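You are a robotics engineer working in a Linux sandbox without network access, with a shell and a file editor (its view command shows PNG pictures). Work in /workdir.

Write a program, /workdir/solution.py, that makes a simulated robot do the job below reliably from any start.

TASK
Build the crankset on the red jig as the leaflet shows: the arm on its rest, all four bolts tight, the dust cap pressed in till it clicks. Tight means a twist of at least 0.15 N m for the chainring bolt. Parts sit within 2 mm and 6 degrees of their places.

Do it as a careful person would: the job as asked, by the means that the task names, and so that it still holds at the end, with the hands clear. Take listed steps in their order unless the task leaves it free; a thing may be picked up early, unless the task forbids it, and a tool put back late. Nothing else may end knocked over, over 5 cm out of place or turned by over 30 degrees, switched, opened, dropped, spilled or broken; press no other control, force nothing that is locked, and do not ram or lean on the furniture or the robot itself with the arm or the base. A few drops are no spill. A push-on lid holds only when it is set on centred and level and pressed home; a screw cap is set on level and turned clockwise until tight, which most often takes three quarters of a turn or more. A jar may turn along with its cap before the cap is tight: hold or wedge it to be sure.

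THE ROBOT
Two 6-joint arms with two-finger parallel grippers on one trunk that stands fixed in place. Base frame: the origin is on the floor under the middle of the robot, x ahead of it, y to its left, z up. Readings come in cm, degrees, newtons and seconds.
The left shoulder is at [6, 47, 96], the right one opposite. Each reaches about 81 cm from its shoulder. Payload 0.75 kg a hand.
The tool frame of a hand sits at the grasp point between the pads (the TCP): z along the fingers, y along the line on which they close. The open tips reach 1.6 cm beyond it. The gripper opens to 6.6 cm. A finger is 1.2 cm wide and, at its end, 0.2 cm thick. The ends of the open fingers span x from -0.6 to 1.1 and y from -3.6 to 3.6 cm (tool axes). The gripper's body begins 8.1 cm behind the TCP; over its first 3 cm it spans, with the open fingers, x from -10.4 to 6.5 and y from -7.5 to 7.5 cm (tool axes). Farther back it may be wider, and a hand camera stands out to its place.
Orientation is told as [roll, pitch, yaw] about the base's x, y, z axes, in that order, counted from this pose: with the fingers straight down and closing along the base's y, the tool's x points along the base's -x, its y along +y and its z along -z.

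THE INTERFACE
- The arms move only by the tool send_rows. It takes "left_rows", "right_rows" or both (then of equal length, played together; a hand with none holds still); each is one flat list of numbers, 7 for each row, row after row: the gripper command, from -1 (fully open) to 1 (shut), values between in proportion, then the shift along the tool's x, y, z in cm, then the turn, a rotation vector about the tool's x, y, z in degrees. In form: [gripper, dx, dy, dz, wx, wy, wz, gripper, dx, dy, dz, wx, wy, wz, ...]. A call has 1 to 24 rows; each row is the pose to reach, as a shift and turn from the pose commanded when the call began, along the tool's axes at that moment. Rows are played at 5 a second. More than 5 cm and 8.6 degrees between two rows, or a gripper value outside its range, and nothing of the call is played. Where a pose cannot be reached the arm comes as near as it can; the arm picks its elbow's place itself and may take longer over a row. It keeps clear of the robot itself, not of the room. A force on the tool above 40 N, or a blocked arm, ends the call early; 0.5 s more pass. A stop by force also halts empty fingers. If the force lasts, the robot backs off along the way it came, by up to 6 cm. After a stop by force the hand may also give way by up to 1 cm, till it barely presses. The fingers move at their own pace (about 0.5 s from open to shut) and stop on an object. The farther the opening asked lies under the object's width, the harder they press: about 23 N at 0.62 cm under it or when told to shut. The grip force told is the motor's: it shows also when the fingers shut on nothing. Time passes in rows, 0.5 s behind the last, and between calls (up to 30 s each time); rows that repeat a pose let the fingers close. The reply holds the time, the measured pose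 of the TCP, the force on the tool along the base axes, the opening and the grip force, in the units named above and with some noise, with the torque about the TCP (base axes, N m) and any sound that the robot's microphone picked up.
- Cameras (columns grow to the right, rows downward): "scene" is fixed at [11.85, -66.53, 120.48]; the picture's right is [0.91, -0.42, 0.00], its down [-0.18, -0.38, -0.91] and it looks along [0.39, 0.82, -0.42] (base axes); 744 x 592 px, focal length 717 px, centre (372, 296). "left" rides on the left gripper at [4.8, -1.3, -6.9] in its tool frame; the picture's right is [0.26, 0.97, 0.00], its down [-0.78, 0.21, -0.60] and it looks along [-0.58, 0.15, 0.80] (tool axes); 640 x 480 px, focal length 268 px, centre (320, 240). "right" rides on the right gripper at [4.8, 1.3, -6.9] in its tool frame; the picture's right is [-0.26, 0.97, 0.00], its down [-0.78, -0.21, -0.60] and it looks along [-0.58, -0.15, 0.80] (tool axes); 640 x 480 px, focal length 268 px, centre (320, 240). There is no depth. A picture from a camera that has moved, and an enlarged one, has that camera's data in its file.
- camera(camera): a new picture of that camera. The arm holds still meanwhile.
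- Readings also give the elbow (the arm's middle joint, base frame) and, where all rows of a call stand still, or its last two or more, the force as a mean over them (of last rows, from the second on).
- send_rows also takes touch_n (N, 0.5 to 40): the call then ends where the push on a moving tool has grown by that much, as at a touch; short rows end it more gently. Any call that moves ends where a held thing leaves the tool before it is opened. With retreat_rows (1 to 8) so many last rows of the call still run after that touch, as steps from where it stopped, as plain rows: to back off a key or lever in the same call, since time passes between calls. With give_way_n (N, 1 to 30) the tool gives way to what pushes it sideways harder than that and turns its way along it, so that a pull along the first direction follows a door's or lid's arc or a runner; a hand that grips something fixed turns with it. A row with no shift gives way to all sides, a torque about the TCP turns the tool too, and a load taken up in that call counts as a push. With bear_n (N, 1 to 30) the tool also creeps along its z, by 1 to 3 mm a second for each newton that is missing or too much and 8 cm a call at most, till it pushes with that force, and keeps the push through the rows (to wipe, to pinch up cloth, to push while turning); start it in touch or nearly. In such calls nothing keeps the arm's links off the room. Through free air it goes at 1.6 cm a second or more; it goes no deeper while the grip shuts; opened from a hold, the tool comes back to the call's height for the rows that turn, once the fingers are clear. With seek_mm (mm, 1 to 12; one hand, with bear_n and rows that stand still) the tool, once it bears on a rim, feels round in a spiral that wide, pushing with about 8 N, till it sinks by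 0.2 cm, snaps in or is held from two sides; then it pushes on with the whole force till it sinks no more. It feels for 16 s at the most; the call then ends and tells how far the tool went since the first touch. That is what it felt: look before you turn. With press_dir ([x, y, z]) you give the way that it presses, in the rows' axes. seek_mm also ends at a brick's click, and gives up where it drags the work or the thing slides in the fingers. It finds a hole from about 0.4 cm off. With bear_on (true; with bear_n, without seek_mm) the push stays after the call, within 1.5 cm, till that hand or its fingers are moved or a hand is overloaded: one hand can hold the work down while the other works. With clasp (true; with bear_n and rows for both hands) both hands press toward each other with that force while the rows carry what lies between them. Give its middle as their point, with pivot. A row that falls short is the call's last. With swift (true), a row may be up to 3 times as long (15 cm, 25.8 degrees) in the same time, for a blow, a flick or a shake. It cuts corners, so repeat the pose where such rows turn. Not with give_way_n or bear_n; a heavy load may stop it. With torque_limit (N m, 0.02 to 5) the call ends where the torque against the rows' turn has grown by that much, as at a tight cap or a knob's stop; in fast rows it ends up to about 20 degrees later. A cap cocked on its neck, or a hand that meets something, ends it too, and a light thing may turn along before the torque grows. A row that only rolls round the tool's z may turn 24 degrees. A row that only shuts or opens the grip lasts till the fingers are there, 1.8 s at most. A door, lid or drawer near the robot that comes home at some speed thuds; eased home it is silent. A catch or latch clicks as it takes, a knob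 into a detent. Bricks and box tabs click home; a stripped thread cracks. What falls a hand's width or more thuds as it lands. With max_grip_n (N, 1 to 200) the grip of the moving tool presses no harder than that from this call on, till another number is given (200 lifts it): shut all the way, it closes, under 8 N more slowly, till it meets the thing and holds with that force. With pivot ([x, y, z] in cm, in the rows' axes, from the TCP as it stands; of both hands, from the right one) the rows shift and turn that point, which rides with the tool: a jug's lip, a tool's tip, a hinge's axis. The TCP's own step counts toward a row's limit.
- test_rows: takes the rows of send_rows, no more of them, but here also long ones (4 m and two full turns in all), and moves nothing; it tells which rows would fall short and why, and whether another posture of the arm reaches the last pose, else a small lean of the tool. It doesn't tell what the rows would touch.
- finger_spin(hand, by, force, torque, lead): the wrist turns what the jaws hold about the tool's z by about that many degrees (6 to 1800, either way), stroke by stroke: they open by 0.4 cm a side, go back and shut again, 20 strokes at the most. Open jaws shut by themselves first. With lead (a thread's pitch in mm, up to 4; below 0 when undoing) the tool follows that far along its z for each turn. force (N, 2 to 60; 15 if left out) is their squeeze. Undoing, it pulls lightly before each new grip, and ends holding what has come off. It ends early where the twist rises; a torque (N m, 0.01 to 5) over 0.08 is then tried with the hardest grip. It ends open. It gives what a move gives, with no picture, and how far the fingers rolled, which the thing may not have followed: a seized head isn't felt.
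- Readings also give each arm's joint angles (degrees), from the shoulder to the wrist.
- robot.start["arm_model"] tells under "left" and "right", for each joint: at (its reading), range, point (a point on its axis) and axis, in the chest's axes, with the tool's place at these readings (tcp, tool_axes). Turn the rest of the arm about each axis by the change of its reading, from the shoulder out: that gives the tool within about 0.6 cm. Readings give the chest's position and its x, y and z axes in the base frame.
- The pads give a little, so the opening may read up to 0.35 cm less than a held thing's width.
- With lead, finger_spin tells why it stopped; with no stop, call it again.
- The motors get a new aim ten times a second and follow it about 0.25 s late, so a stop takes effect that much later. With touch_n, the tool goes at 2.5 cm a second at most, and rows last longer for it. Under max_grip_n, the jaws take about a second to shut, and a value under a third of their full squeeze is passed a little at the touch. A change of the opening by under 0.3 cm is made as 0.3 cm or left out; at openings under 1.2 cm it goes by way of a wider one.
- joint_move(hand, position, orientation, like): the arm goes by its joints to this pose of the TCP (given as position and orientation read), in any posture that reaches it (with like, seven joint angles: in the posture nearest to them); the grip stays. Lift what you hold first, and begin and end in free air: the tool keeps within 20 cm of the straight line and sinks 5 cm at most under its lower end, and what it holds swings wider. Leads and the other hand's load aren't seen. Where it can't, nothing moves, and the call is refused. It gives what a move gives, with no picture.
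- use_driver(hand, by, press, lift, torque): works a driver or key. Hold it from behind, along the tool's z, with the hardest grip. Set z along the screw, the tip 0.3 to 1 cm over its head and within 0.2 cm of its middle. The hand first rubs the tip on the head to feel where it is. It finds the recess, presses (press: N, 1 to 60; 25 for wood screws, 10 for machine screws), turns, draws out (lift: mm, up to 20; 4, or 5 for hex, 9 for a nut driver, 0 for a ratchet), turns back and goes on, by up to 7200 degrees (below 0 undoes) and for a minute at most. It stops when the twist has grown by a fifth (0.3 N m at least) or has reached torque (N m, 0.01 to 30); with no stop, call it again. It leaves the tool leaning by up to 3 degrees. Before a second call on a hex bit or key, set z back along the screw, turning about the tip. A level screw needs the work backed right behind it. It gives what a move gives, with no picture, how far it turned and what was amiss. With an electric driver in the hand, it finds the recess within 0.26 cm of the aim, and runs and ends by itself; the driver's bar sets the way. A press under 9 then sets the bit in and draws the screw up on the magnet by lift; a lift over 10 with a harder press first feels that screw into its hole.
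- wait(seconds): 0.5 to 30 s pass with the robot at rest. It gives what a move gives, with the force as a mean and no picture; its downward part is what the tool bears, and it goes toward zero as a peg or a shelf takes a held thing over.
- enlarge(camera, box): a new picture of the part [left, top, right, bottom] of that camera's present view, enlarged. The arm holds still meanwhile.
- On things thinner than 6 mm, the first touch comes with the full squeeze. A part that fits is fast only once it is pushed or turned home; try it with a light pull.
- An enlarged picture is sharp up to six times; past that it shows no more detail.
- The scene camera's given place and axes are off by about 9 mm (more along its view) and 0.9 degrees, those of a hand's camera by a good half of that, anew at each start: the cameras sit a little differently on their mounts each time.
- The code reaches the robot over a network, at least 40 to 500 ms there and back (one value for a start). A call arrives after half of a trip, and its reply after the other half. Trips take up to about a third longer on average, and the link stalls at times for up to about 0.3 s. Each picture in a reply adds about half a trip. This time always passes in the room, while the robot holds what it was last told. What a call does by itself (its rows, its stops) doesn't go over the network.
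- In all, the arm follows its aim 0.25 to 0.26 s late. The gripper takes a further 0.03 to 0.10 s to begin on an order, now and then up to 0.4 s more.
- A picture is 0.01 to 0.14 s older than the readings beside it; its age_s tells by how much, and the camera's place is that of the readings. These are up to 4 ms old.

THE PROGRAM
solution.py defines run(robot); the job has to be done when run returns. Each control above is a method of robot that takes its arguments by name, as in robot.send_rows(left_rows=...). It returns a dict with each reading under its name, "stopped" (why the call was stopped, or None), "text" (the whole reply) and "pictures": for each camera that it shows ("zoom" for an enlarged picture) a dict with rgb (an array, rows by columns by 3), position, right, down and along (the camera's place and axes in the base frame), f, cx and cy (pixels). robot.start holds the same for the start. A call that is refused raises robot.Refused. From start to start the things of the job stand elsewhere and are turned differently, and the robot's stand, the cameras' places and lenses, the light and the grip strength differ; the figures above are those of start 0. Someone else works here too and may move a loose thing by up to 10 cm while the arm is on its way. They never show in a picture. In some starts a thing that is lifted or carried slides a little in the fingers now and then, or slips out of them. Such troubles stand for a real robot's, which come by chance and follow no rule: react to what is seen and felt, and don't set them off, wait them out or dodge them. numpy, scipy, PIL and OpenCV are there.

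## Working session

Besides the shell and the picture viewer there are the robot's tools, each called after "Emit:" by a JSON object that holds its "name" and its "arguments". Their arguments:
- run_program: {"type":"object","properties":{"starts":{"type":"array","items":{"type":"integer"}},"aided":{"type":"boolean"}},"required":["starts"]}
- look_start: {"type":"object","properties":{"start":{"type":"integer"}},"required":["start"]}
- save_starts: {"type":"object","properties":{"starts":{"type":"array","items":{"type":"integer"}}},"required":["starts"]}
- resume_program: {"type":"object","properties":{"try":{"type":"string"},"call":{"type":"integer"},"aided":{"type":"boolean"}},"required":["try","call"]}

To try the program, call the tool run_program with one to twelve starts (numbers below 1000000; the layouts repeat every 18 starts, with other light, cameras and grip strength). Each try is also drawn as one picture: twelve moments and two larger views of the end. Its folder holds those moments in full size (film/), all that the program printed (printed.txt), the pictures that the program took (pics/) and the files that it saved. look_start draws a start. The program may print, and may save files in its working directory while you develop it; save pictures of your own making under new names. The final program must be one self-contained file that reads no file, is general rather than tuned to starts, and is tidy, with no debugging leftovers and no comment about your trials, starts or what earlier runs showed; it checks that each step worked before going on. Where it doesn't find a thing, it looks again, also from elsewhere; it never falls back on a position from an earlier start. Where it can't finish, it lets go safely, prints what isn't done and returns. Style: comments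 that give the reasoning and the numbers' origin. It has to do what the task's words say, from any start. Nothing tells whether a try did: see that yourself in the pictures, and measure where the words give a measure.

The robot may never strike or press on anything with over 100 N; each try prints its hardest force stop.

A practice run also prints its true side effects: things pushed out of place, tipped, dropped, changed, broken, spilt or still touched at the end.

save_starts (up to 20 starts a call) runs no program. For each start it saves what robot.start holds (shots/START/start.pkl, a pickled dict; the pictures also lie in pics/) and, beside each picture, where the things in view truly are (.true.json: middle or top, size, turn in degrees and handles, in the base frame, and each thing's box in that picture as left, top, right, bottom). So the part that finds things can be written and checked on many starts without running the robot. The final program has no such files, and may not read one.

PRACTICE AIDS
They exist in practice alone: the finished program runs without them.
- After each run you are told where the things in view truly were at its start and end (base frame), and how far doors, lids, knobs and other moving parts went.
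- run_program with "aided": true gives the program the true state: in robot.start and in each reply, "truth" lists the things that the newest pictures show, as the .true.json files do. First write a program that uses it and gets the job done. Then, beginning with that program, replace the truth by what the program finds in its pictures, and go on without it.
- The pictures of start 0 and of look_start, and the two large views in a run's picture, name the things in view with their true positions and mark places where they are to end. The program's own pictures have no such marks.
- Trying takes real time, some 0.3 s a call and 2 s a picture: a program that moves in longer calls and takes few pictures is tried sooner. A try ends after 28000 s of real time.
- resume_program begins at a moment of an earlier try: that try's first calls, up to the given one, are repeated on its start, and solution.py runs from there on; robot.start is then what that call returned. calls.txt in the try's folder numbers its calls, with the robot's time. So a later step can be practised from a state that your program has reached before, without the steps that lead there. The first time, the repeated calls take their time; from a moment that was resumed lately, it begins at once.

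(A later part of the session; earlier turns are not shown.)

```bash
cd /workdir; cat src/d_shapes.py src/e_calib.py src/f_room.py
```

```text
# ---------------------------------------------------------------------------------------------
# The things of the job, with their measured sizes.  A shape gives the edges seen from `eye`.
# ---------------------------------------------------------------------------------------------

TABLE = 74.0
HOLE_ANGLES = (45.0, 135.0, 225.0, 315.0)
HOLES = polar(5.2, np.array(HOLE_ANGLES))  # a 104 mm bolt circle

# Jig: origin on the table amid the four posts, x toward the rest.
PLATE = np.array([(-6.18, -6.18), (18.98, -6.18), (18.98, 6.18), (-6.18, 6.18)])
PLATE_TOP, POST_TOP, POST_RADIUS = 1.16, 4.2, 1.205
POCKET_FLATS = 1.44
REST_X, REST_TOP = 14.5, 6.3
JIG_DRUMS = ([(x, y, POST_RADIUS, PLATE_TOP, POST_TOP) for x, y, _ in HOLES]
             + [(REST_X, 0, POST_RADIUS, PLATE_TOP, REST_TOP)])

# Crank board: origin on the table under its middle, x along the crank's arm, y away from us.
BOARD = np.array([(-16.0, -10.0), (16.0, -10.0), (16.0, 10.0), (-16.0, 10.0)])
BOARD_TOP = 1.7


def hexagon(flats, first_corner=0.0):
    return polar(flats / np.sqrt(3), first_corner + 60 * np.arange(6))


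def finger_edges(width):
    """The three sharp outlines of each finger: its end, its back and its outer front."""
    edges = []
    for s in (1, -1):
        def point(x, out, z):
            return x, s * (width / 2 + out), z
        for a, b, count in ((point(0.78, 0, 1.6), point(-0.15, 0, 1.6), 8),
                            (point(-0.15, 0, 1.6), point(-2.3, 0.594, -4.5), 20),
                            (point(1.68, 1.97, -2.5), point(0.816, 0.244, 1.6), 20)):
            edges.append(segment(*((b, a) if s > 0 else (a, b)), count, 0.8 / count))
    return np.vstack(edges)


def jig_shape(eye):
    edges = [prism(PLATE, 0.2, PLATE_TOP, eye, 22, 0.04), arc((REST_X, 0, REST_TOP), POST_RADIUS, 20)]
    for hole in HOLES:
        edges.append(arc(hole + POST_TOP * UP, POST_RADIUS, 30))
    return unhidden(np.vstack(edges), eye, JIG_DRUMS)


def board_shape(eye):
    return prism(BOARD, 0.25, BOARD_TOP, eye, 36, 0.03)


def about(shape, m):
    """The same shape, told in a frame that lies at m in its own."""
    return lambda eye: moved(inv(m), shape(apply(m, eye)))


NUT_FLATS, FLANGE, NUT_HEIGHT, BARREL = 1.4, 0.3, 1.68, 0.492
SPACER_RADIUS, SPACER_HEIGHT = 0.79, 0.355
BOLT_LENGTH, SHANK_LENGTH, HEAD_RADIUS, SHANK_RADIUS = 1.9, 1.1, 0.65, 0.39
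CAP_RADIUS, CAP_HEIGHT, PLUG_LENGTH = 1.4, 1.3, 0.6
KEY_FLATS, HANDLE_HEIGHT = 0.6, 10.9
HANDLE_BODY = (np.vstack([np.eye(3), -np.eye(3)]), ball(HANDLE_HEIGHT * UP, np.array([4, 0.9, 0.9])))
RING_THICKNESS, SPIDER_THICKNESS, HUB_TOP = 0.3, 0.5, 2.7

# Heights over the table at which the parts sit on the jig.
NUT_SEAT = POST_TOP - FLANGE
NUT_TOP = NUT_SEAT + NUT_HEIGHT
SPACER_SEAT = POST_TOP + RING_THICKNESS
LARGE_RING_SEAT = SPACER_SEAT + 0.4
CRANK_SEAT = LARGE_RING_SEAT + RING_THICKNESS
SPIDER_TOP = CRANK_SEAT + SPIDER_THICKNESS
BOLT_SEAT = SPIDER_TOP - SHANK_LENGTH


def post_shape(eye):
    return np.vstack([arc((0, 0, 0), POST_RADIUS, 48),
                      prism(hexagon(POCKET_FLATS, 30), 0, 0, np.zeros(3), 6, 0.15)])


def barrel_shape(eye, bottom=FLANGE, foot=10):
    """What shows of a sleeve nut above the level `bottom`."""
    return np.vstack([wall(eye, BARREL, bottom, NUT_HEIGHT - 0.15, 7, foot),
                      arc((0, 0, NUT_HEIGHT), 0.437, 28), arc((0, 0, NUT_HEIGHT), 0.372, 24)])


def nut_shape(eye):
    return unhidden(np.vstack([prism(hexagon(NUT_FLATS), 0, FLANGE, eye, 6, 0.15), barrel_shape(eye)]),
                    eye, [(0, 0, BARREL - 0.01, FLANGE, NUT_HEIGHT - 0.12)])


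def sheen(eye, radius, bottom, top, count):
    """A lying cylinder mirrors the table at its sides, which hides them, and the room on top."""
    toward = np.degrees(np.arctan2(eye[1], eye[0]))
    return shading([segment(polar(radius, toward + a, bottom), polar(radius, toward + a, top), count)
                    for a in (-40, -20, 0, 20, 40)])


def nut_side_shape(eye):
    far, near = (0, FLANGE) if eye[2] > 0 else (FLANGE, 0)
    corners = hexagon(NUT_FLATS)
    edges = [prism(corners, far, near, eye, 6, 0.15), arc((0, 0, 0), 0.372, 12),
             sheen(eye, BARREL, FLANGE, NUT_HEIGHT, 9), arc((0, 0, NUT_HEIGHT - 0.06), 0.485, 24)]
    edges += [segment(c, c + FLANGE * UP, 4, 0.2) for c in corners]
    return unhidden(np.vstack(edges), eye, [(0, 0, BARREL - 0.01, FLANGE, NUT_HEIGHT - 0.06),
                                            (0, 0, NUT_FLATS / 2, 0, FLANGE)])


def spacer_shape(eye):
    return np.vstack([arc((0, 0, SPACER_HEIGHT), SPACER_RADIUS, 48),
                      wall(eye, SPACER_RADIUS, 0, SPACER_HEIGHT, 0, 18),
                      arc((0, 0, SPACER_HEIGHT), 0.565, 30)])


def crown_shape(eye):
    """A bolt's top: its rounded rim shows as the flat's edge in front, as an outline behind."""
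    return np.vstack([facing(-eye, 0.639, 1.86, 24, 85), facing(eye, 0.591, BOLT_LENGTH, 20, 80),
                      arc((0, 0, BOLT_LENGTH), 0.373, 24)])


def head_shape(eye):
    return np.vstack([crown_shape(eye), wall(eye, HEAD_RADIUS, SHANK_LENGTH, 1.8, 6, 18)])


def recess_shape(eye):
    """The hexagonal recess in a bolt's head, a corner toward x."""
    corners, mouth, floor = hexagon(KEY_FLATS), BOLT_LENGTH - 0.065, BOLT_LENGTH - 0.42
    deep = np.vstack([prism(corners, floor, floor, np.zeros(3), 6, 0.15)]
                     + [segment(c + floor * UP, c + mouth * UP, 6, 0.15) for c in corners])
    through = deep[:, :3] + (eye - deep[:, :3]) * (mouth - deep[:, 2:3]) / (eye[2] - deep[:, 2:3])
    shows = (through @ polar(1, np.arange(30, 360, 60)).T).max(1) < KEY_FLATS / 2 - 0.01
    return np.vstack([prism(corners, mouth, mouth, np.zeros(3), 6, 0.15), deep[shows]])


def bolt_shape(eye):
    shank = wall(eye, SHANK_RADIUS, 0.13, SHANK_LENGTH, 6, 10)
    return np.vstack([head_shape(eye), unhidden(shank, eye, [(0, 0, HEAD_RADIUS, SHANK_LENGTH, 1.8)])])


def bolt_side_shape(eye):
    threads = rough([facing(eye, SHANK_RADIUS, z, 4, 40) for z in np.linspace(0.2, 0.9, 8)])
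    edges = [threads, wall(eye, HEAD_RADIUS, SHANK_LENGTH, BOLT_LENGTH - 0.05, 9, 0),
             arc((0, 0, 0), 0.27, 16), arc((0, 0, SHANK_LENGTH + 0.01), HEAD_RADIUS - 0.01, 30),
             arc((0, 0, BOLT_LENGTH - 0.01), 0.61, 30), arc((0, 0, BOLT_LENGTH), 0.373, 14)]
    return unhidden(np.vstack(edges), eye, [(0, 0, 0.27, 0, 0.2), (0, 0, SHANK_RADIUS - 0.01, 0.15, SHANK_LENGTH),
                                            (0, 0, 0.61, SHANK_LENGTH, BOLT_LENGTH - 0.01)])


def cap_shape(eye):
    return np.vstack([arc((0, 0, CAP_HEIGHT - 0.15), CAP_RADIUS, 48),
                      wall(eye, CAP_RADIUS, PLUG_LENGTH, CAP_HEIGHT - 0.15, 0, 18),
                      arc((0, 0, CAP_HEIGHT), CAP_RADIUS - 0.15, 40)])


def key_shape(eye):
    """The hex key: origin at its tip, x along the handle and toward a corner of the shaft."""
    corners = hexagon(KEY_FLATS)
    shows = polar(1, np.arange(30, 360, 60)) @ eye > KEY_FLATS / 2
    shaft = [segment(corners[i], corners[(i + 1) % 6], 5, 0.2) for i in np.flatnonzero(shows)]
    for corner in corners[shows != np.roll(shows, 1)]:
        shaft += [segment(corner, corner + 2 * UP, 14), segment(corner + 2 * UP, corner + 8.6 * UP, 14)]
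    shaft = np.vstack(shaft + [wall(eye, 0.68, 8.7, 10, 4, 0)])
    bar = shift(z=HANDLE_HEIGHT) @ turn(1, 90)
    edges = [shaft[~behind(shaft[:, :3], eye, HANDLE_BODY)],
             moved(bar, wall(apply(inv(bar), eye), 0.93, -4.3, 4.3, 14, 0))]
    for end in (-1, 1):  # the outline of a box's end whose edges are rounded by 0.65
        ray = np.array([3.35 * end, 0, HANDLE_HEIGHT]) - eye
        across = np.cross(ray, (end, 0, 0))
        axes = np.array([v / norm(v) for v in (np.cross(across, ray), across)])
        normals = polar(1, np.linspace(-55, 55, 9))[:, :2] @ axes
        points = eye + ray + 0.65 * normals + np.clip(3 * normals, -1, 1) * (0, 0.25, 0.25)
        edges.append(np.c_[points, np.cross(normals, ray / norm(ray))])
    return np.vstack(edges)


def lobe_shape(eye):
    """The end of one of the spider's arms, in a sleeve nut's frame with x outward."""
    lobe = moved(shift(-5.2, 0, SPIDER_TOP - NUT_SEAT), LOBE_OUTLINE)
    return np.vstack([plate(lobe, lobe[0, 2] - SPIDER_THICKNESS, lobe[0, 2], eye),
                      arc((0, 0, lobe[0, 2]), 0.53, 24), arc((0, 0, NUT_HEIGHT), 0.372, 24)])


def hub_shape(eye):
    """What a cap held over the hub leaves to be seen."""
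    return np.vstack([facing(eye, 1.87, HUB_TOP, 40, 100), facing(eye, 1.145, HUB_TOP, 30, 60)])


def stack_shape(level):
    """The jig with its four nuts, of which all above `level` shows."""
    def shape(eye):
        nuts = [moved(shift(*seat), barrel_shape(eye - seat, level - NUT_SEAT, 0))
                for seat in HOLES + NUT_SEAT * UP]
        return np.vstack(nuts + [jig_shape(eye)[::2]] * (level == POST_TOP))
    return shape


def ring_shape(teeth, inner, pitch, tip):
    """A chainring: origin in the middle of its underside, holes at 45 degrees to the axes."""
    outline = []
    for hole, a in zip(HOLES, HOLE_ANGLES):
        outline += [arc(hole, 0.545, 14, 360, 0), arc(hole, 0.93, 10, a + 105, a + 255),
                    arc((0, 0, 0), inner, 14, a + 76, a + 14)]
    for a in np.arange(teeth) * 360 / teeth:
        outline += [arc(polar(pitch, a), 0.408, 3, a + 255, a + 105),
                    arc((0, 0, 0), tip, 1, a, a + 360 / teeth)]
    outline = np.vstack(outline)
    return lambda eye: plate(outline, 0, RING_THICKNESS, eye)


LOBE_OUTLINE = np.vstack([segment((2.75, -1.34, 0), (5.33, -1.01, 0), 8),
                          arc((5.2, 0, 0), 1.016, 12, -80, 80),
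                          segment((5.33, 1.01, 0), (2.75, 1.34, 0), 8)])
SPIDER_OUTLINE = np.vstack([moved(turn(2, a), LOBE_OUTLINE) for a in HOLE_ANGLES])
SPIDER_HOLES = np.vstack([arc(hole + SPIDER_THICKNESS * UP, 0.53, 16) for hole in HOLES])
ARM_OUTLINE = np.vstack([segment((2, -1.79, 0), (17, -1.14, 0), 26, 0.02),
                         arc((17, 0, 0), 1.14, 10, -85, 85),
                         segment((17, 1.14, 0), (2, 1.79, 0), 26, 0.02)])
ARM_BODY = ([(0, 0, 1), (0, 0, -1), (-1, 0, 0), (1, 0, 0), (0.04, 1, 0), (0.04, -1, 0)],
            [(0, 0, 2.6), (0, 0, 1.1), (0, 0, 0), (18, 0, 0), (0, 1.9, 0), (0, -1.9, 0)])


def crank_shape(eye):
    """The crank: origin amid the spider's underside, x along the arm."""
    spider = np.vstack([plate(SPIDER_OUTLINE, 0.02, SPIDER_THICKNESS, eye), SPIDER_HOLES])
    spider = unhidden(spider[~behind(spider[:, :3], eye, ARM_BODY, 0.1)], eye,
                      [(0, 0, 2.0, 0.6, HUB_TOP)])
    return np.vstack([spider, plate(ARM_OUTLINE, 1.23, 2.57, eye), arc((17, 0, 2.57), 0.77, 12),
                      arc((0, 0, HUB_TOP), 1.87, 24), arc((0, 0, HUB_TOP), 1.145, 24)])


# ---------------------------------------------------------------------------------------------
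# How each kind of part is taken.  Grasps are tabled by heading (in the part's frame) and lean.
# ---------------------------------------------------------------------------------------------

HEADING_STEP = 10
HEADINGS = np.arange(0, 360, HEADING_STEP)
LEANS = np.arange(0, 56, 5)


def grasp_at(point, heading, lean):
    """The fingers astride `point`, their lowest corners level with it.

    A finger's end runs from x = -0.15 to 0.8.  Leaning, the part goes toward the lower corner.
    """
    sine = np.sin(np.radians(lean))
    drop = (0.475 - 0.4 * abs(sine)) * abs(sine)
    return shift(*(point + drop * UP)) @ tool_axes(heading, lean) @ shift(-0.32 - 0.4 * sine, 0, -1.6)


class Kind:
    """width: between the pads.  period: the turn that leaves it the same.  blocks: its bulk.
    grip(heading): where the fingers' ends go and which way the hand leans (1 or -1), or None."""

    def __init__(self, name, shape, width, period, blocks, grip):
        self.name, self.shape, self.width, self.period = name, shape, width, period
        self.blocks = np.array(blocks, float)
        self.round = period == HEADING_STEP
        x, _, _, half, _, radius, _, top = self.blocks[0]
        self.middle, self.size = np.array([x, 0, top / 2]), np.hypot(half + radius, top / 2)
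        self.small = self.size < 3
        self.depth_tolerance = 0.07 if top < 1 else 0.14
        self.upright, self.forms, self.tilts = self, [self], (0,)
        self.grasps = np.tile(np.eye(4), (len(HEADINGS), len(LEANS), 1, 1))
        self.taken = np.array([grip(heading) is not None for heading in HEADINGS])
        for i in np.flatnonzero(self.taken):
            point, way = grip(HEADINGS[i])
            self.grip_x = point[0]
            self.grasps[i] = [grasp_at(np.array(point), HEADINGS[i], way * lean) for lean in LEANS]

    def may_lie(self, shape, tilts, height, grip, slant):
        """Add the form in which it lies on its side, its foot toward x and `height` up.

        The hand comes from the top end's side, `grip` from the foot, camera down or camera up.
        Let go with less than `slant`, the part rocks onto its foot.
        """
        lie = shift(self.middle[2], 0, height) @ turn(1, -np.mean(tilts)) @ turn(2, 30)
        point = (self.middle[2] - grip, 0, 0.12)
        form = Kind(self.name, about(shape, inv(lie)), self.width, 360,
                    [(0, 0, 0, 0.25, 0, 0.75, 0, 1.4)], {0: (point, 1), 180: (point, -1)}.get)
        form.upright, form.tilts = self, np.mean(tilts) - tilts
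        form.stood = np.array([shift(z=0.012 * s) @ turn(1, -s) @ turn(2, 30) @ inv(lie)
                               for s in np.linspace(0, slant, 4)])
        self.forms.append(form)


def pillar(x, y, radius, bottom, top):
    """A block is (x, y, yaw, half length, half width, corner radius, bottom, top)."""
    return x, y, 0, 0, 0, radius, bottom, top


def rim_grip(radius):
    """A ring is pinched across its rim, midway between two lobes."""
    return lambda h: (polar(radius, h + 90, -0.15), 1) if h % 90 == 0 else None


NUT = Kind("sleeve nut", nut_shape, 2 * BARREL, 60, [pillar(0, 0, 0.8, 0, NUT_HEIGHT)],
           lambda h: ((0, 0, 0.55), 1))
SPACER = Kind("spacer", spacer_shape, 2 * SPACER_RADIUS, HEADING_STEP,
              [pillar(0, 0, SPACER_RADIUS, 0, SPACER_HEIGHT + 0.2)], lambda h: ((0, 0, 0.0), 1))
BOLT = Kind("bolt", bolt_shape, 2 * HEAD_RADIUS, HEADING_STEP,
            [pillar(0, 0, HEAD_RADIUS, 0, BOLT_LENGTH)], lambda h: ((0, 0, 1.3), 1))
CAP = Kind("dust cap", cap_shape, 2 * CAP_RADIUS, HEADING_STEP,
           [pillar(0, 0, CAP_RADIUS, 0, CAP_HEIGHT)], lambda h: ((0, 0, 0.68), 1))
SMALL_RING = Kind("small chainring", ring_shape(32, 5.5, 6.45, 6.74), 0.95, 90,
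                  [pillar(0, 0, 6.74, 0, RING_THICKNESS)], rim_grip(6.05))
LARGE_RING = Kind("large chainring", ring_shape(40, 6.8, 8.06, 8.35), 1.26, 90,
                  [pillar(0, 0, 8.35, 0, RING_THICKNESS)], rim_grip(7.5))
CRANK = Kind("crank", crank_shape, 3.4, 360,
             [(8.5, 0, 0, 8.5, 0, 1.7, 1.2, HUB_TOP), (0, 0, 45, 5.2, 0, 1.1, 0, SPIDER_THICKNESS),
              (0, 0, 135, 5.2, 0, 1.1, 0, SPIDER_THICKNESS)],
             lambda h: ((4.5, 0, 1.15), 1) if h % 180 == 0 else None)
CRANK_FEET = np.array([(3.0, -2.2), (3.0, 2.2), (17.0, 0.0)])  # it tips onto its arm's end
KEY = Kind("hex key", key_shape, 1.8, 180,
           [(0, 0, 0, 3.1, 0, 0.9, 10, 11.8), pillar(0, 0, 0.35, 0, 10)], lambda h: None)
NUT.may_lie(nut_side_shape, (99,), 0.74, 1.1, 24)
BOLT.may_lie(bolt_side_shape, (89, 73), 0.44, 1.45, 6)  # flat on its head, or down on its tip
# ---------------------------------------------------------------------------------------------
# Calibration.  The hand lies some degrees from where it is read, and its camera sits loosely.
# The fingers' outlines give the camera's seat; a few views of a fixed slab give the joints' zeros.
# ---------------------------------------------------------------------------------------------

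OFFSET_SPREAD = np.array([0.15, 0.15, 0.15, 3.0, 3.0, 3.0])
MOUNT_SPREAD = np.array([0.45, 0.45, 0.45, 0.35, 0.35, 0.35])
TABLE_GREEN = np.array([0.93, 1.0, 0.915])  # of the square-rooted picture, in white light


def tints(view):
    """Red against green and green against blue, free of brightness."""
    r, g, b = cv2.split(view.image * view.arm.gains)
    total = r + g + b + 0.15
    return (r - g) / total, (g - b) / total


def balance_colours(view):
    """Take the camera's colour cast out: the greenest sixth of a view from above is the table."""
    pixels = view.image[(finger_cover(view) == 0) & (view.image.max(2) > 0.35)][::7]
    green = pixels[:, 1] ** 2 / (pixels[:, 0] ** 1.6 * pixels[:, 2] ** 0.4 + 1e-3)
    table = np.median(pixels[green > np.percentile(green, 84)], 0)
    view.arm.gains = (TABLE_GREEN * table[1] / table).astype(np.float32)


def redness(view):
    warm, yellow = tints(view)
    return np.clip(np.minimum(warm - 0.055, 0.45 * warm - yellow) * 40, -1, 1)


def woodness(view):
    warm, yellow = tints(view)
    return np.clip(np.minimum.reduce([warm - 0.005, yellow - 0.04, yellow - 0.6 * warm]) * 60, -1, 1)


def is_green(view):
    warm, yellow = tints(view)
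    return ((warm < -0.008) & (yellow > 0.005)).astype(np.uint8)


def is_orange(view):
    warm, yellow = tints(view)
    return (warm > 0.075) & (yellow > 0.065)


def finger_cover(view):
    """1 where a finger (with a margin) hides the room."""
    cover = np.zeros(view.rgb.shape[:2], np.uint8)
    for s in (1, -1):
        corners = [(x, s * (view.width / 2 + out), z) for z, xs, outs in
                   ((1.7, (-0.25, 0.9), (-0.08, 0.35)), (-4.5, (-2.5, 2.3), (0.45, 3.4)))
                   for x in xs for out in outs]
        u = view.project(apply(inv(view.arm.mount), corners)).clip(-20000, 20000)
        cv2.fillConvexPoly(cover, cv2.convexHull(u.astype(np.int32)), 1)
    return cover


def seat_camera(view):
    """Set the camera's place on the hand from the black fingers' outlines; give their edge points."""
    light = view.image.max(2)
    dark = np.clip((np.percentile(light, 15) * 1.55 - light) * 15, -1, 1).astype(np.float32)
    maps = [cv2.GaussianBlur(dark, (0, 0), blur) for blur in (10, 5, 2)]
    edges, nominal = finger_edges(view.width), inv(nominal_mount(view.arm.side))
    _, n = view.trace(nominal, edges)

    def score(steps, stage):
        m, k = nominal @ from_steps(steps), int(3 * stage)
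        u = view.project(edges[:, :3] @ m[:, :3, :3].transpose(0, 2, 1) + m[:, None, :3, 3])
        gap = n * (10, 6, 3)[k]
        return (sample(maps[k], u - gap) - sample(maps[k], u + gap)).mean(1)

    steps = climb(score, (0.45, 0.45, 0.45, 0.2, 0.2, 0.2), 600, 7)
    for reach in (6, 4, 2, 2):
        u, n = view.trace(nominal @ from_steps(steps), edges)
        found, ok = view.nearest_edges(u, n, reach, light)

        def misses(s):
            u = view.project(apply(nominal @ from_steps(s), edges[ok, :3]))
            return np.r_[((u - found[ok]) * n[ok]).sum(1) / max(0.4, reach / 5), s / MOUNT_SPREAD]

        steps = least_squares(misses, steps, loss="cauchy").x
    view.arm.mount = inv(nominal @ from_steps(steps))
    return view, edges[ok, :3], found[ok], n[ok]


def slab_guess(view, colour, corners, top):
    """Rough pose of a slab from the largest patch of its colour; its long side runs along y."""
    patch = ((colour(view) > 0) & (finger_cover(view) == 0)).astype(np.uint8)
    patch = cv2.morphologyEx(patch, cv2.MORPH_OPEN, np.ones((7, 7), np.uint8))
    count, labels, stats, _ = cv2.connectedComponentsWithStats(patch)
    best = None
    for i in np.flatnonzero(stats[1:, cv2.CC_STAT_AREA] > 500) + 1:
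        points = view.on_level(np.argwhere(labels == i)[::5, ::-1], TABLE + top)
        points = points[norm(points - view.camera[:3, 3], axis=1) < 60]
        if len(points) > 100 and (best is None or len(points) > len(best)):
            best = points
    if best is None:
        return None
    middle = np.percentile(best, (2, 98), 0).mean(0)
    return flat(middle[0], middle[1], TABLE, -90) @ shift(-corners[:, 0].mean())


def find_slab(view, colour, shape, corners, top, guess, spread, sway):
    """Match a slab's colour along its rim, then fit its edges.  The camera may sway by `sway`."""
    inside = (colour(view) * (1 - finger_cover(view))).astype(np.float32)
    maps = [cv2.GaussianBlur(inside, (0, 0), blur) for blur in (7, 3, 1.5)]
    rim = prism(corners, top, top, corners.mean(0), 14, 0.03)
    outward = np.cross(rim[:, 3:], UP)
    wrist = shift(*wrist_of(view.tool))
    spreads = np.array([spread, spread, 0.1 + 0.1 * sway, 1.5 * spread, sway, sway, sway])

    def poses(s):
        zero = np.zeros((len(s), 3))
        return (wrist @ from_steps(np.c_[zero, s[:, 4:]]) @ inv(wrist) @ guess
                @ from_steps(np.c_[s[:, :3], zero[:, :2], s[:, 3]]))

    def score(s, stage):
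        k, m = int(3 * stage), inv(view.camera) @ poses(s)
        gap = outward * (1.2, 0.7, 0.4)[k]
        points = np.vstack([rim[:, :3] - gap, rim[:, :3] + gap, rim[:, :3] + gap - top * UP])
        u = view.project(points @ m[:, :3, :3].transpose(0, 2, 1) + m[:, None, :3, 3])
        v = sample(maps[k], u, cv2.BORDER_CONSTANT).reshape(len(s), 3, -1)
        return (v[:, 0] - np.minimum(v[:, 1], v[:, 2])).mean(1) - 0.004 * ((s / spreads) ** 2).sum(1)

    pose = poses(climb(score, spreads, 700, 9)[None])[0]
    loose = np.array([0.3, 0.3, 0.3, 0.8, 0.8, 0.8]) * min(1, 0.3 + sway)
    return find(view, shape, pose, loose, 4 * loose, 700)


def calibrate(arm, fingers, fits, pose):
    """Joint zeros, camera seat and the slab's level pose that explain all the edge points."""
    nominal = nominal_mount(arm.side)
    start = np.r_[arm.offsets, to_steps(inv(nominal) @ arm.mount), pose[:3, 3], yaw_of(pose)]

    def misses(x, sigma):
        mount, slab = nominal @ from_steps(x[6:12]), flat(*x[12:])
        arm.set_offsets(x[:6])
        view, points, found, n = fingers
        out = [((view.project(apply(inv(mount), points)) - found) * n).sum(1) / 0.5]
        for view, points, found, n in (f.sights[0] for f in fits):
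            m = inv(view.tool @ mount) @ slab
            out.append(((view.project(apply(m, points)) - found) * n).sum(1) / sigma)
        # The robust loss must not discount the priors, so each is given in many small shares.
        priors = np.r_[x[:6] / OFFSET_SPREAD, x[6:12] / MOUNT_SPREAD, (x[14] - TABLE) / 0.3]
        return np.concatenate(out + [np.tile(priors / 3, 40)])

    for sigma in (20, 3, 0.7):
        start = least_squares(misses, start, loss="cauchy", args=(sigma,), max_nfev=25).x
    arm.mount = nominal @ from_steps(start[6:12])
    left = misses(start, 1.0)[len(fingers[1]):]
    parts = np.split(left, np.cumsum([len(f.sights[0][1]) for f in fits]))[:-1]
    return flat(*start[12:]), [float(np.median(np.abs(p))) for p in parts]


# ---------------------------------------------------------------------------------------------
# Keeping clear.  The room is a list of upright blocks, the hand a list of balls.
# ---------------------------------------------------------------------------------------------

TABLE_BLOCK = np.array([(50, 0, 0, 80, 120, 0, 0, TABLE)], float)
ROBOT_BLOCKS = np.array([(0, 0, 0, 18, 70, 0, 0, 86), pillar(6, 47, 13, 0, 100), pillar(6, -47, 13, 0, 100)])
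# Each group begins with its slab.  The leaflet stands behind the jig, leaning back.
JIG_BLOCKS = np.array([(6.4, 0, 0, 12.6, 6.2, 0, 0, PLATE_TOP), (0, 27, 0, 22, 8, 0, 0, 22)]
                      + [pillar(*d) for d in JIG_DRUMS])

# The ring board: origin midway between the rings, which lie on two rails.
RING_STAND, RING_SPACING = 2.9, 18.4
RING_BOARD_BLOCKS = np.array([(-0.7, 0, 0, 18.5, 10, 0, 0, BOARD_TOP), (-0.7, 0, 0, 17, 5.5, 0, 0, 2.55)])

# The places on the crank board.  The hex key stands in a holder, its handle across the board;
# it counts as a wall, since the hand comes down from above.
CRANK_STAND = shift(-10.45, 4.6, 2.5)
SPACER_PEGS = [shift(x, -3.6, 2.7) for x in (-2.1, 1.9, 5.9, 9.9)]
BOLT_CUPS = [shift(x, y, 2.0) for x in (-14.1, -10.1) for y in (-7.8, -3.6)]
KEY_STAND, HOLDER_DEPTH = flat(13.5, 5.5, BOARD_TOP, 90), 4.3
BOARD_BLOCKS = np.array([(0, 0, 0, 16, 10, 0, 0, BOARD_TOP), pillar(13.5, 5.5, 1.3, 0, 6.0),
                         (13.5, 5.5, 90, 3.2, 0, 1.1, 0, 13.6),
                         pillar(-10.45, 4.6, 1.6, 0, 2.5), pillar(4.0, 4.6, 1.2, 0, 3.7)]
                        + [pillar(*p[:2, 3], 0.65, 0, 2.65) for p in SPACER_PEGS]
                        + [pillar(*p[:2, 3], 1.0, 0, 3.1) for p in BOLT_CUPS])

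# Balls (x, y, z, radius) in the tool frame, with some margin except at the fingers' ends.
# A finger's y counts from its inner face.
FINGER_BALLS = np.array([(0.1, 0.15, 1.25, 0.3), (0.55, 0.15, 1.25, 0.3), (0.0, 0.4, 0.5, 0.5),
                         (0.65, 0.4, 0.5, 0.5), (0.2, 0.7, -0.6, 1.0), (0.0, 1.3, -2.3, 1.7),
                         (-0.3, 1.8, -4.5, 2.4)])
BODY_BALLS = np.array([(-0.8, y, -7.9, 2.9) for y in (-6.5, -3.3, 0, 3.3, 6.5)]
                      + [(x, y, -9.9, 2.2) for x in (-2, 2) for y in (-6.2, -3.4, 3.4, 6.2)]
                      + [(5.3, y, -7.7, 2.0) for y in (-1.4, 1.4)]
                      + [(-8.3, 0, -10.3, 3.6), (-1, 0, -12, 3.8), (0, 0, -16, 3.8), (0, 0, -20, 4)])


def hand_balls(opening):
    finger = FINGER_BALLS + (0, opening / 2, 0, 0)
    return np.vstack([finger, finger * (1, -1, 1, 1), BODY_BALLS])


def placed(pose, blocks):
    """The blocks of a thing that stands at this pose."""
    middles = apply(pose, np.c_[blocks[:, :2], np.zeros(len(blocks))])
    return np.c_[middles[:, :2], blocks[:, 2] + yaw_of(pose), blocks[:, 3:6],
                 blocks[:, 6:] + middles[:, 2:]]


def corners_of(block):
    """Points that span a block."""
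    x, y, yaw, half_x, half_y, radius, bottom, top = block
    rim = polar(1, np.arange(22.5, 360, 45))
    rim = 1.08 * radius * rim + np.sign(rim) * (half_x, half_y, 0)
    return np.vstack([apply(flat(x, y, z, yaw), rim) for z in (bottom, top)])


def within(block, points):
    """Which points lie over or under a block."""
    at = from_steps(np.pad(np.reshape(points, (-1, 3))[:, :2], ((0, 0), (0, 4))))
    return clearance([(*block[:6], -1, 1)], np.zeros((1, 4)), at) < 0


def underside(blocks):
    """Points (as balls) on the lower rims of a thing's blocks."""
    points = [apply(flat(x, y, bottom, yaw), polar(radius, np.arange(0, 360, 45)) + (along, 0, 0))
              for x, y, yaw, half, _, radius, bottom, _ in blocks
              for along in np.linspace(-half, half, int(half) + 1)]
    return np.pad(np.vstack(points), ((0, 0), (0, 1)))


def clearance(blocks, balls, poses):
    """The least gap between the blocks and the balls, for each pose of the balls' frame."""
    poses = np.asarray(poses, np.float32)
    p = balls[:, :3].astype(np.float32) @ np.swapaxes(poses[..., :3, :3], -1, -2)
    p += poses[..., None, :3, 3]
    least = np.full(p.shape[:-1], np.inf, np.float32)
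    low, high = p.reshape(-1, 3).min(0), p.reshape(-1, 3).max(0)
    for x, y, yaw, half_x, half_y, radius, bottom, top in blocks:
        if norm(np.clip((x, y), low[:2], high[:2]) - (x, y)) > half_x + half_y + radius + 7:
            continue  # too far off to matter
        local = np.abs((p[..., :2] - (x, y)) @ turn(2, yaw)[:2, :2]) - (half_x, half_y)
        side = norm(local.clip(0), axis=-1) + local.max(-1).clip(None, 0) - radius
        height = np.maximum(p[..., 2] - top, bottom - p[..., 2])
        gap = np.hypot(side.clip(0), height.clip(0)) + np.maximum(side, height).clip(None, 0)
        least = np.minimum(least, gap)
    return (least - balls[:, 3]).min(-1)
```

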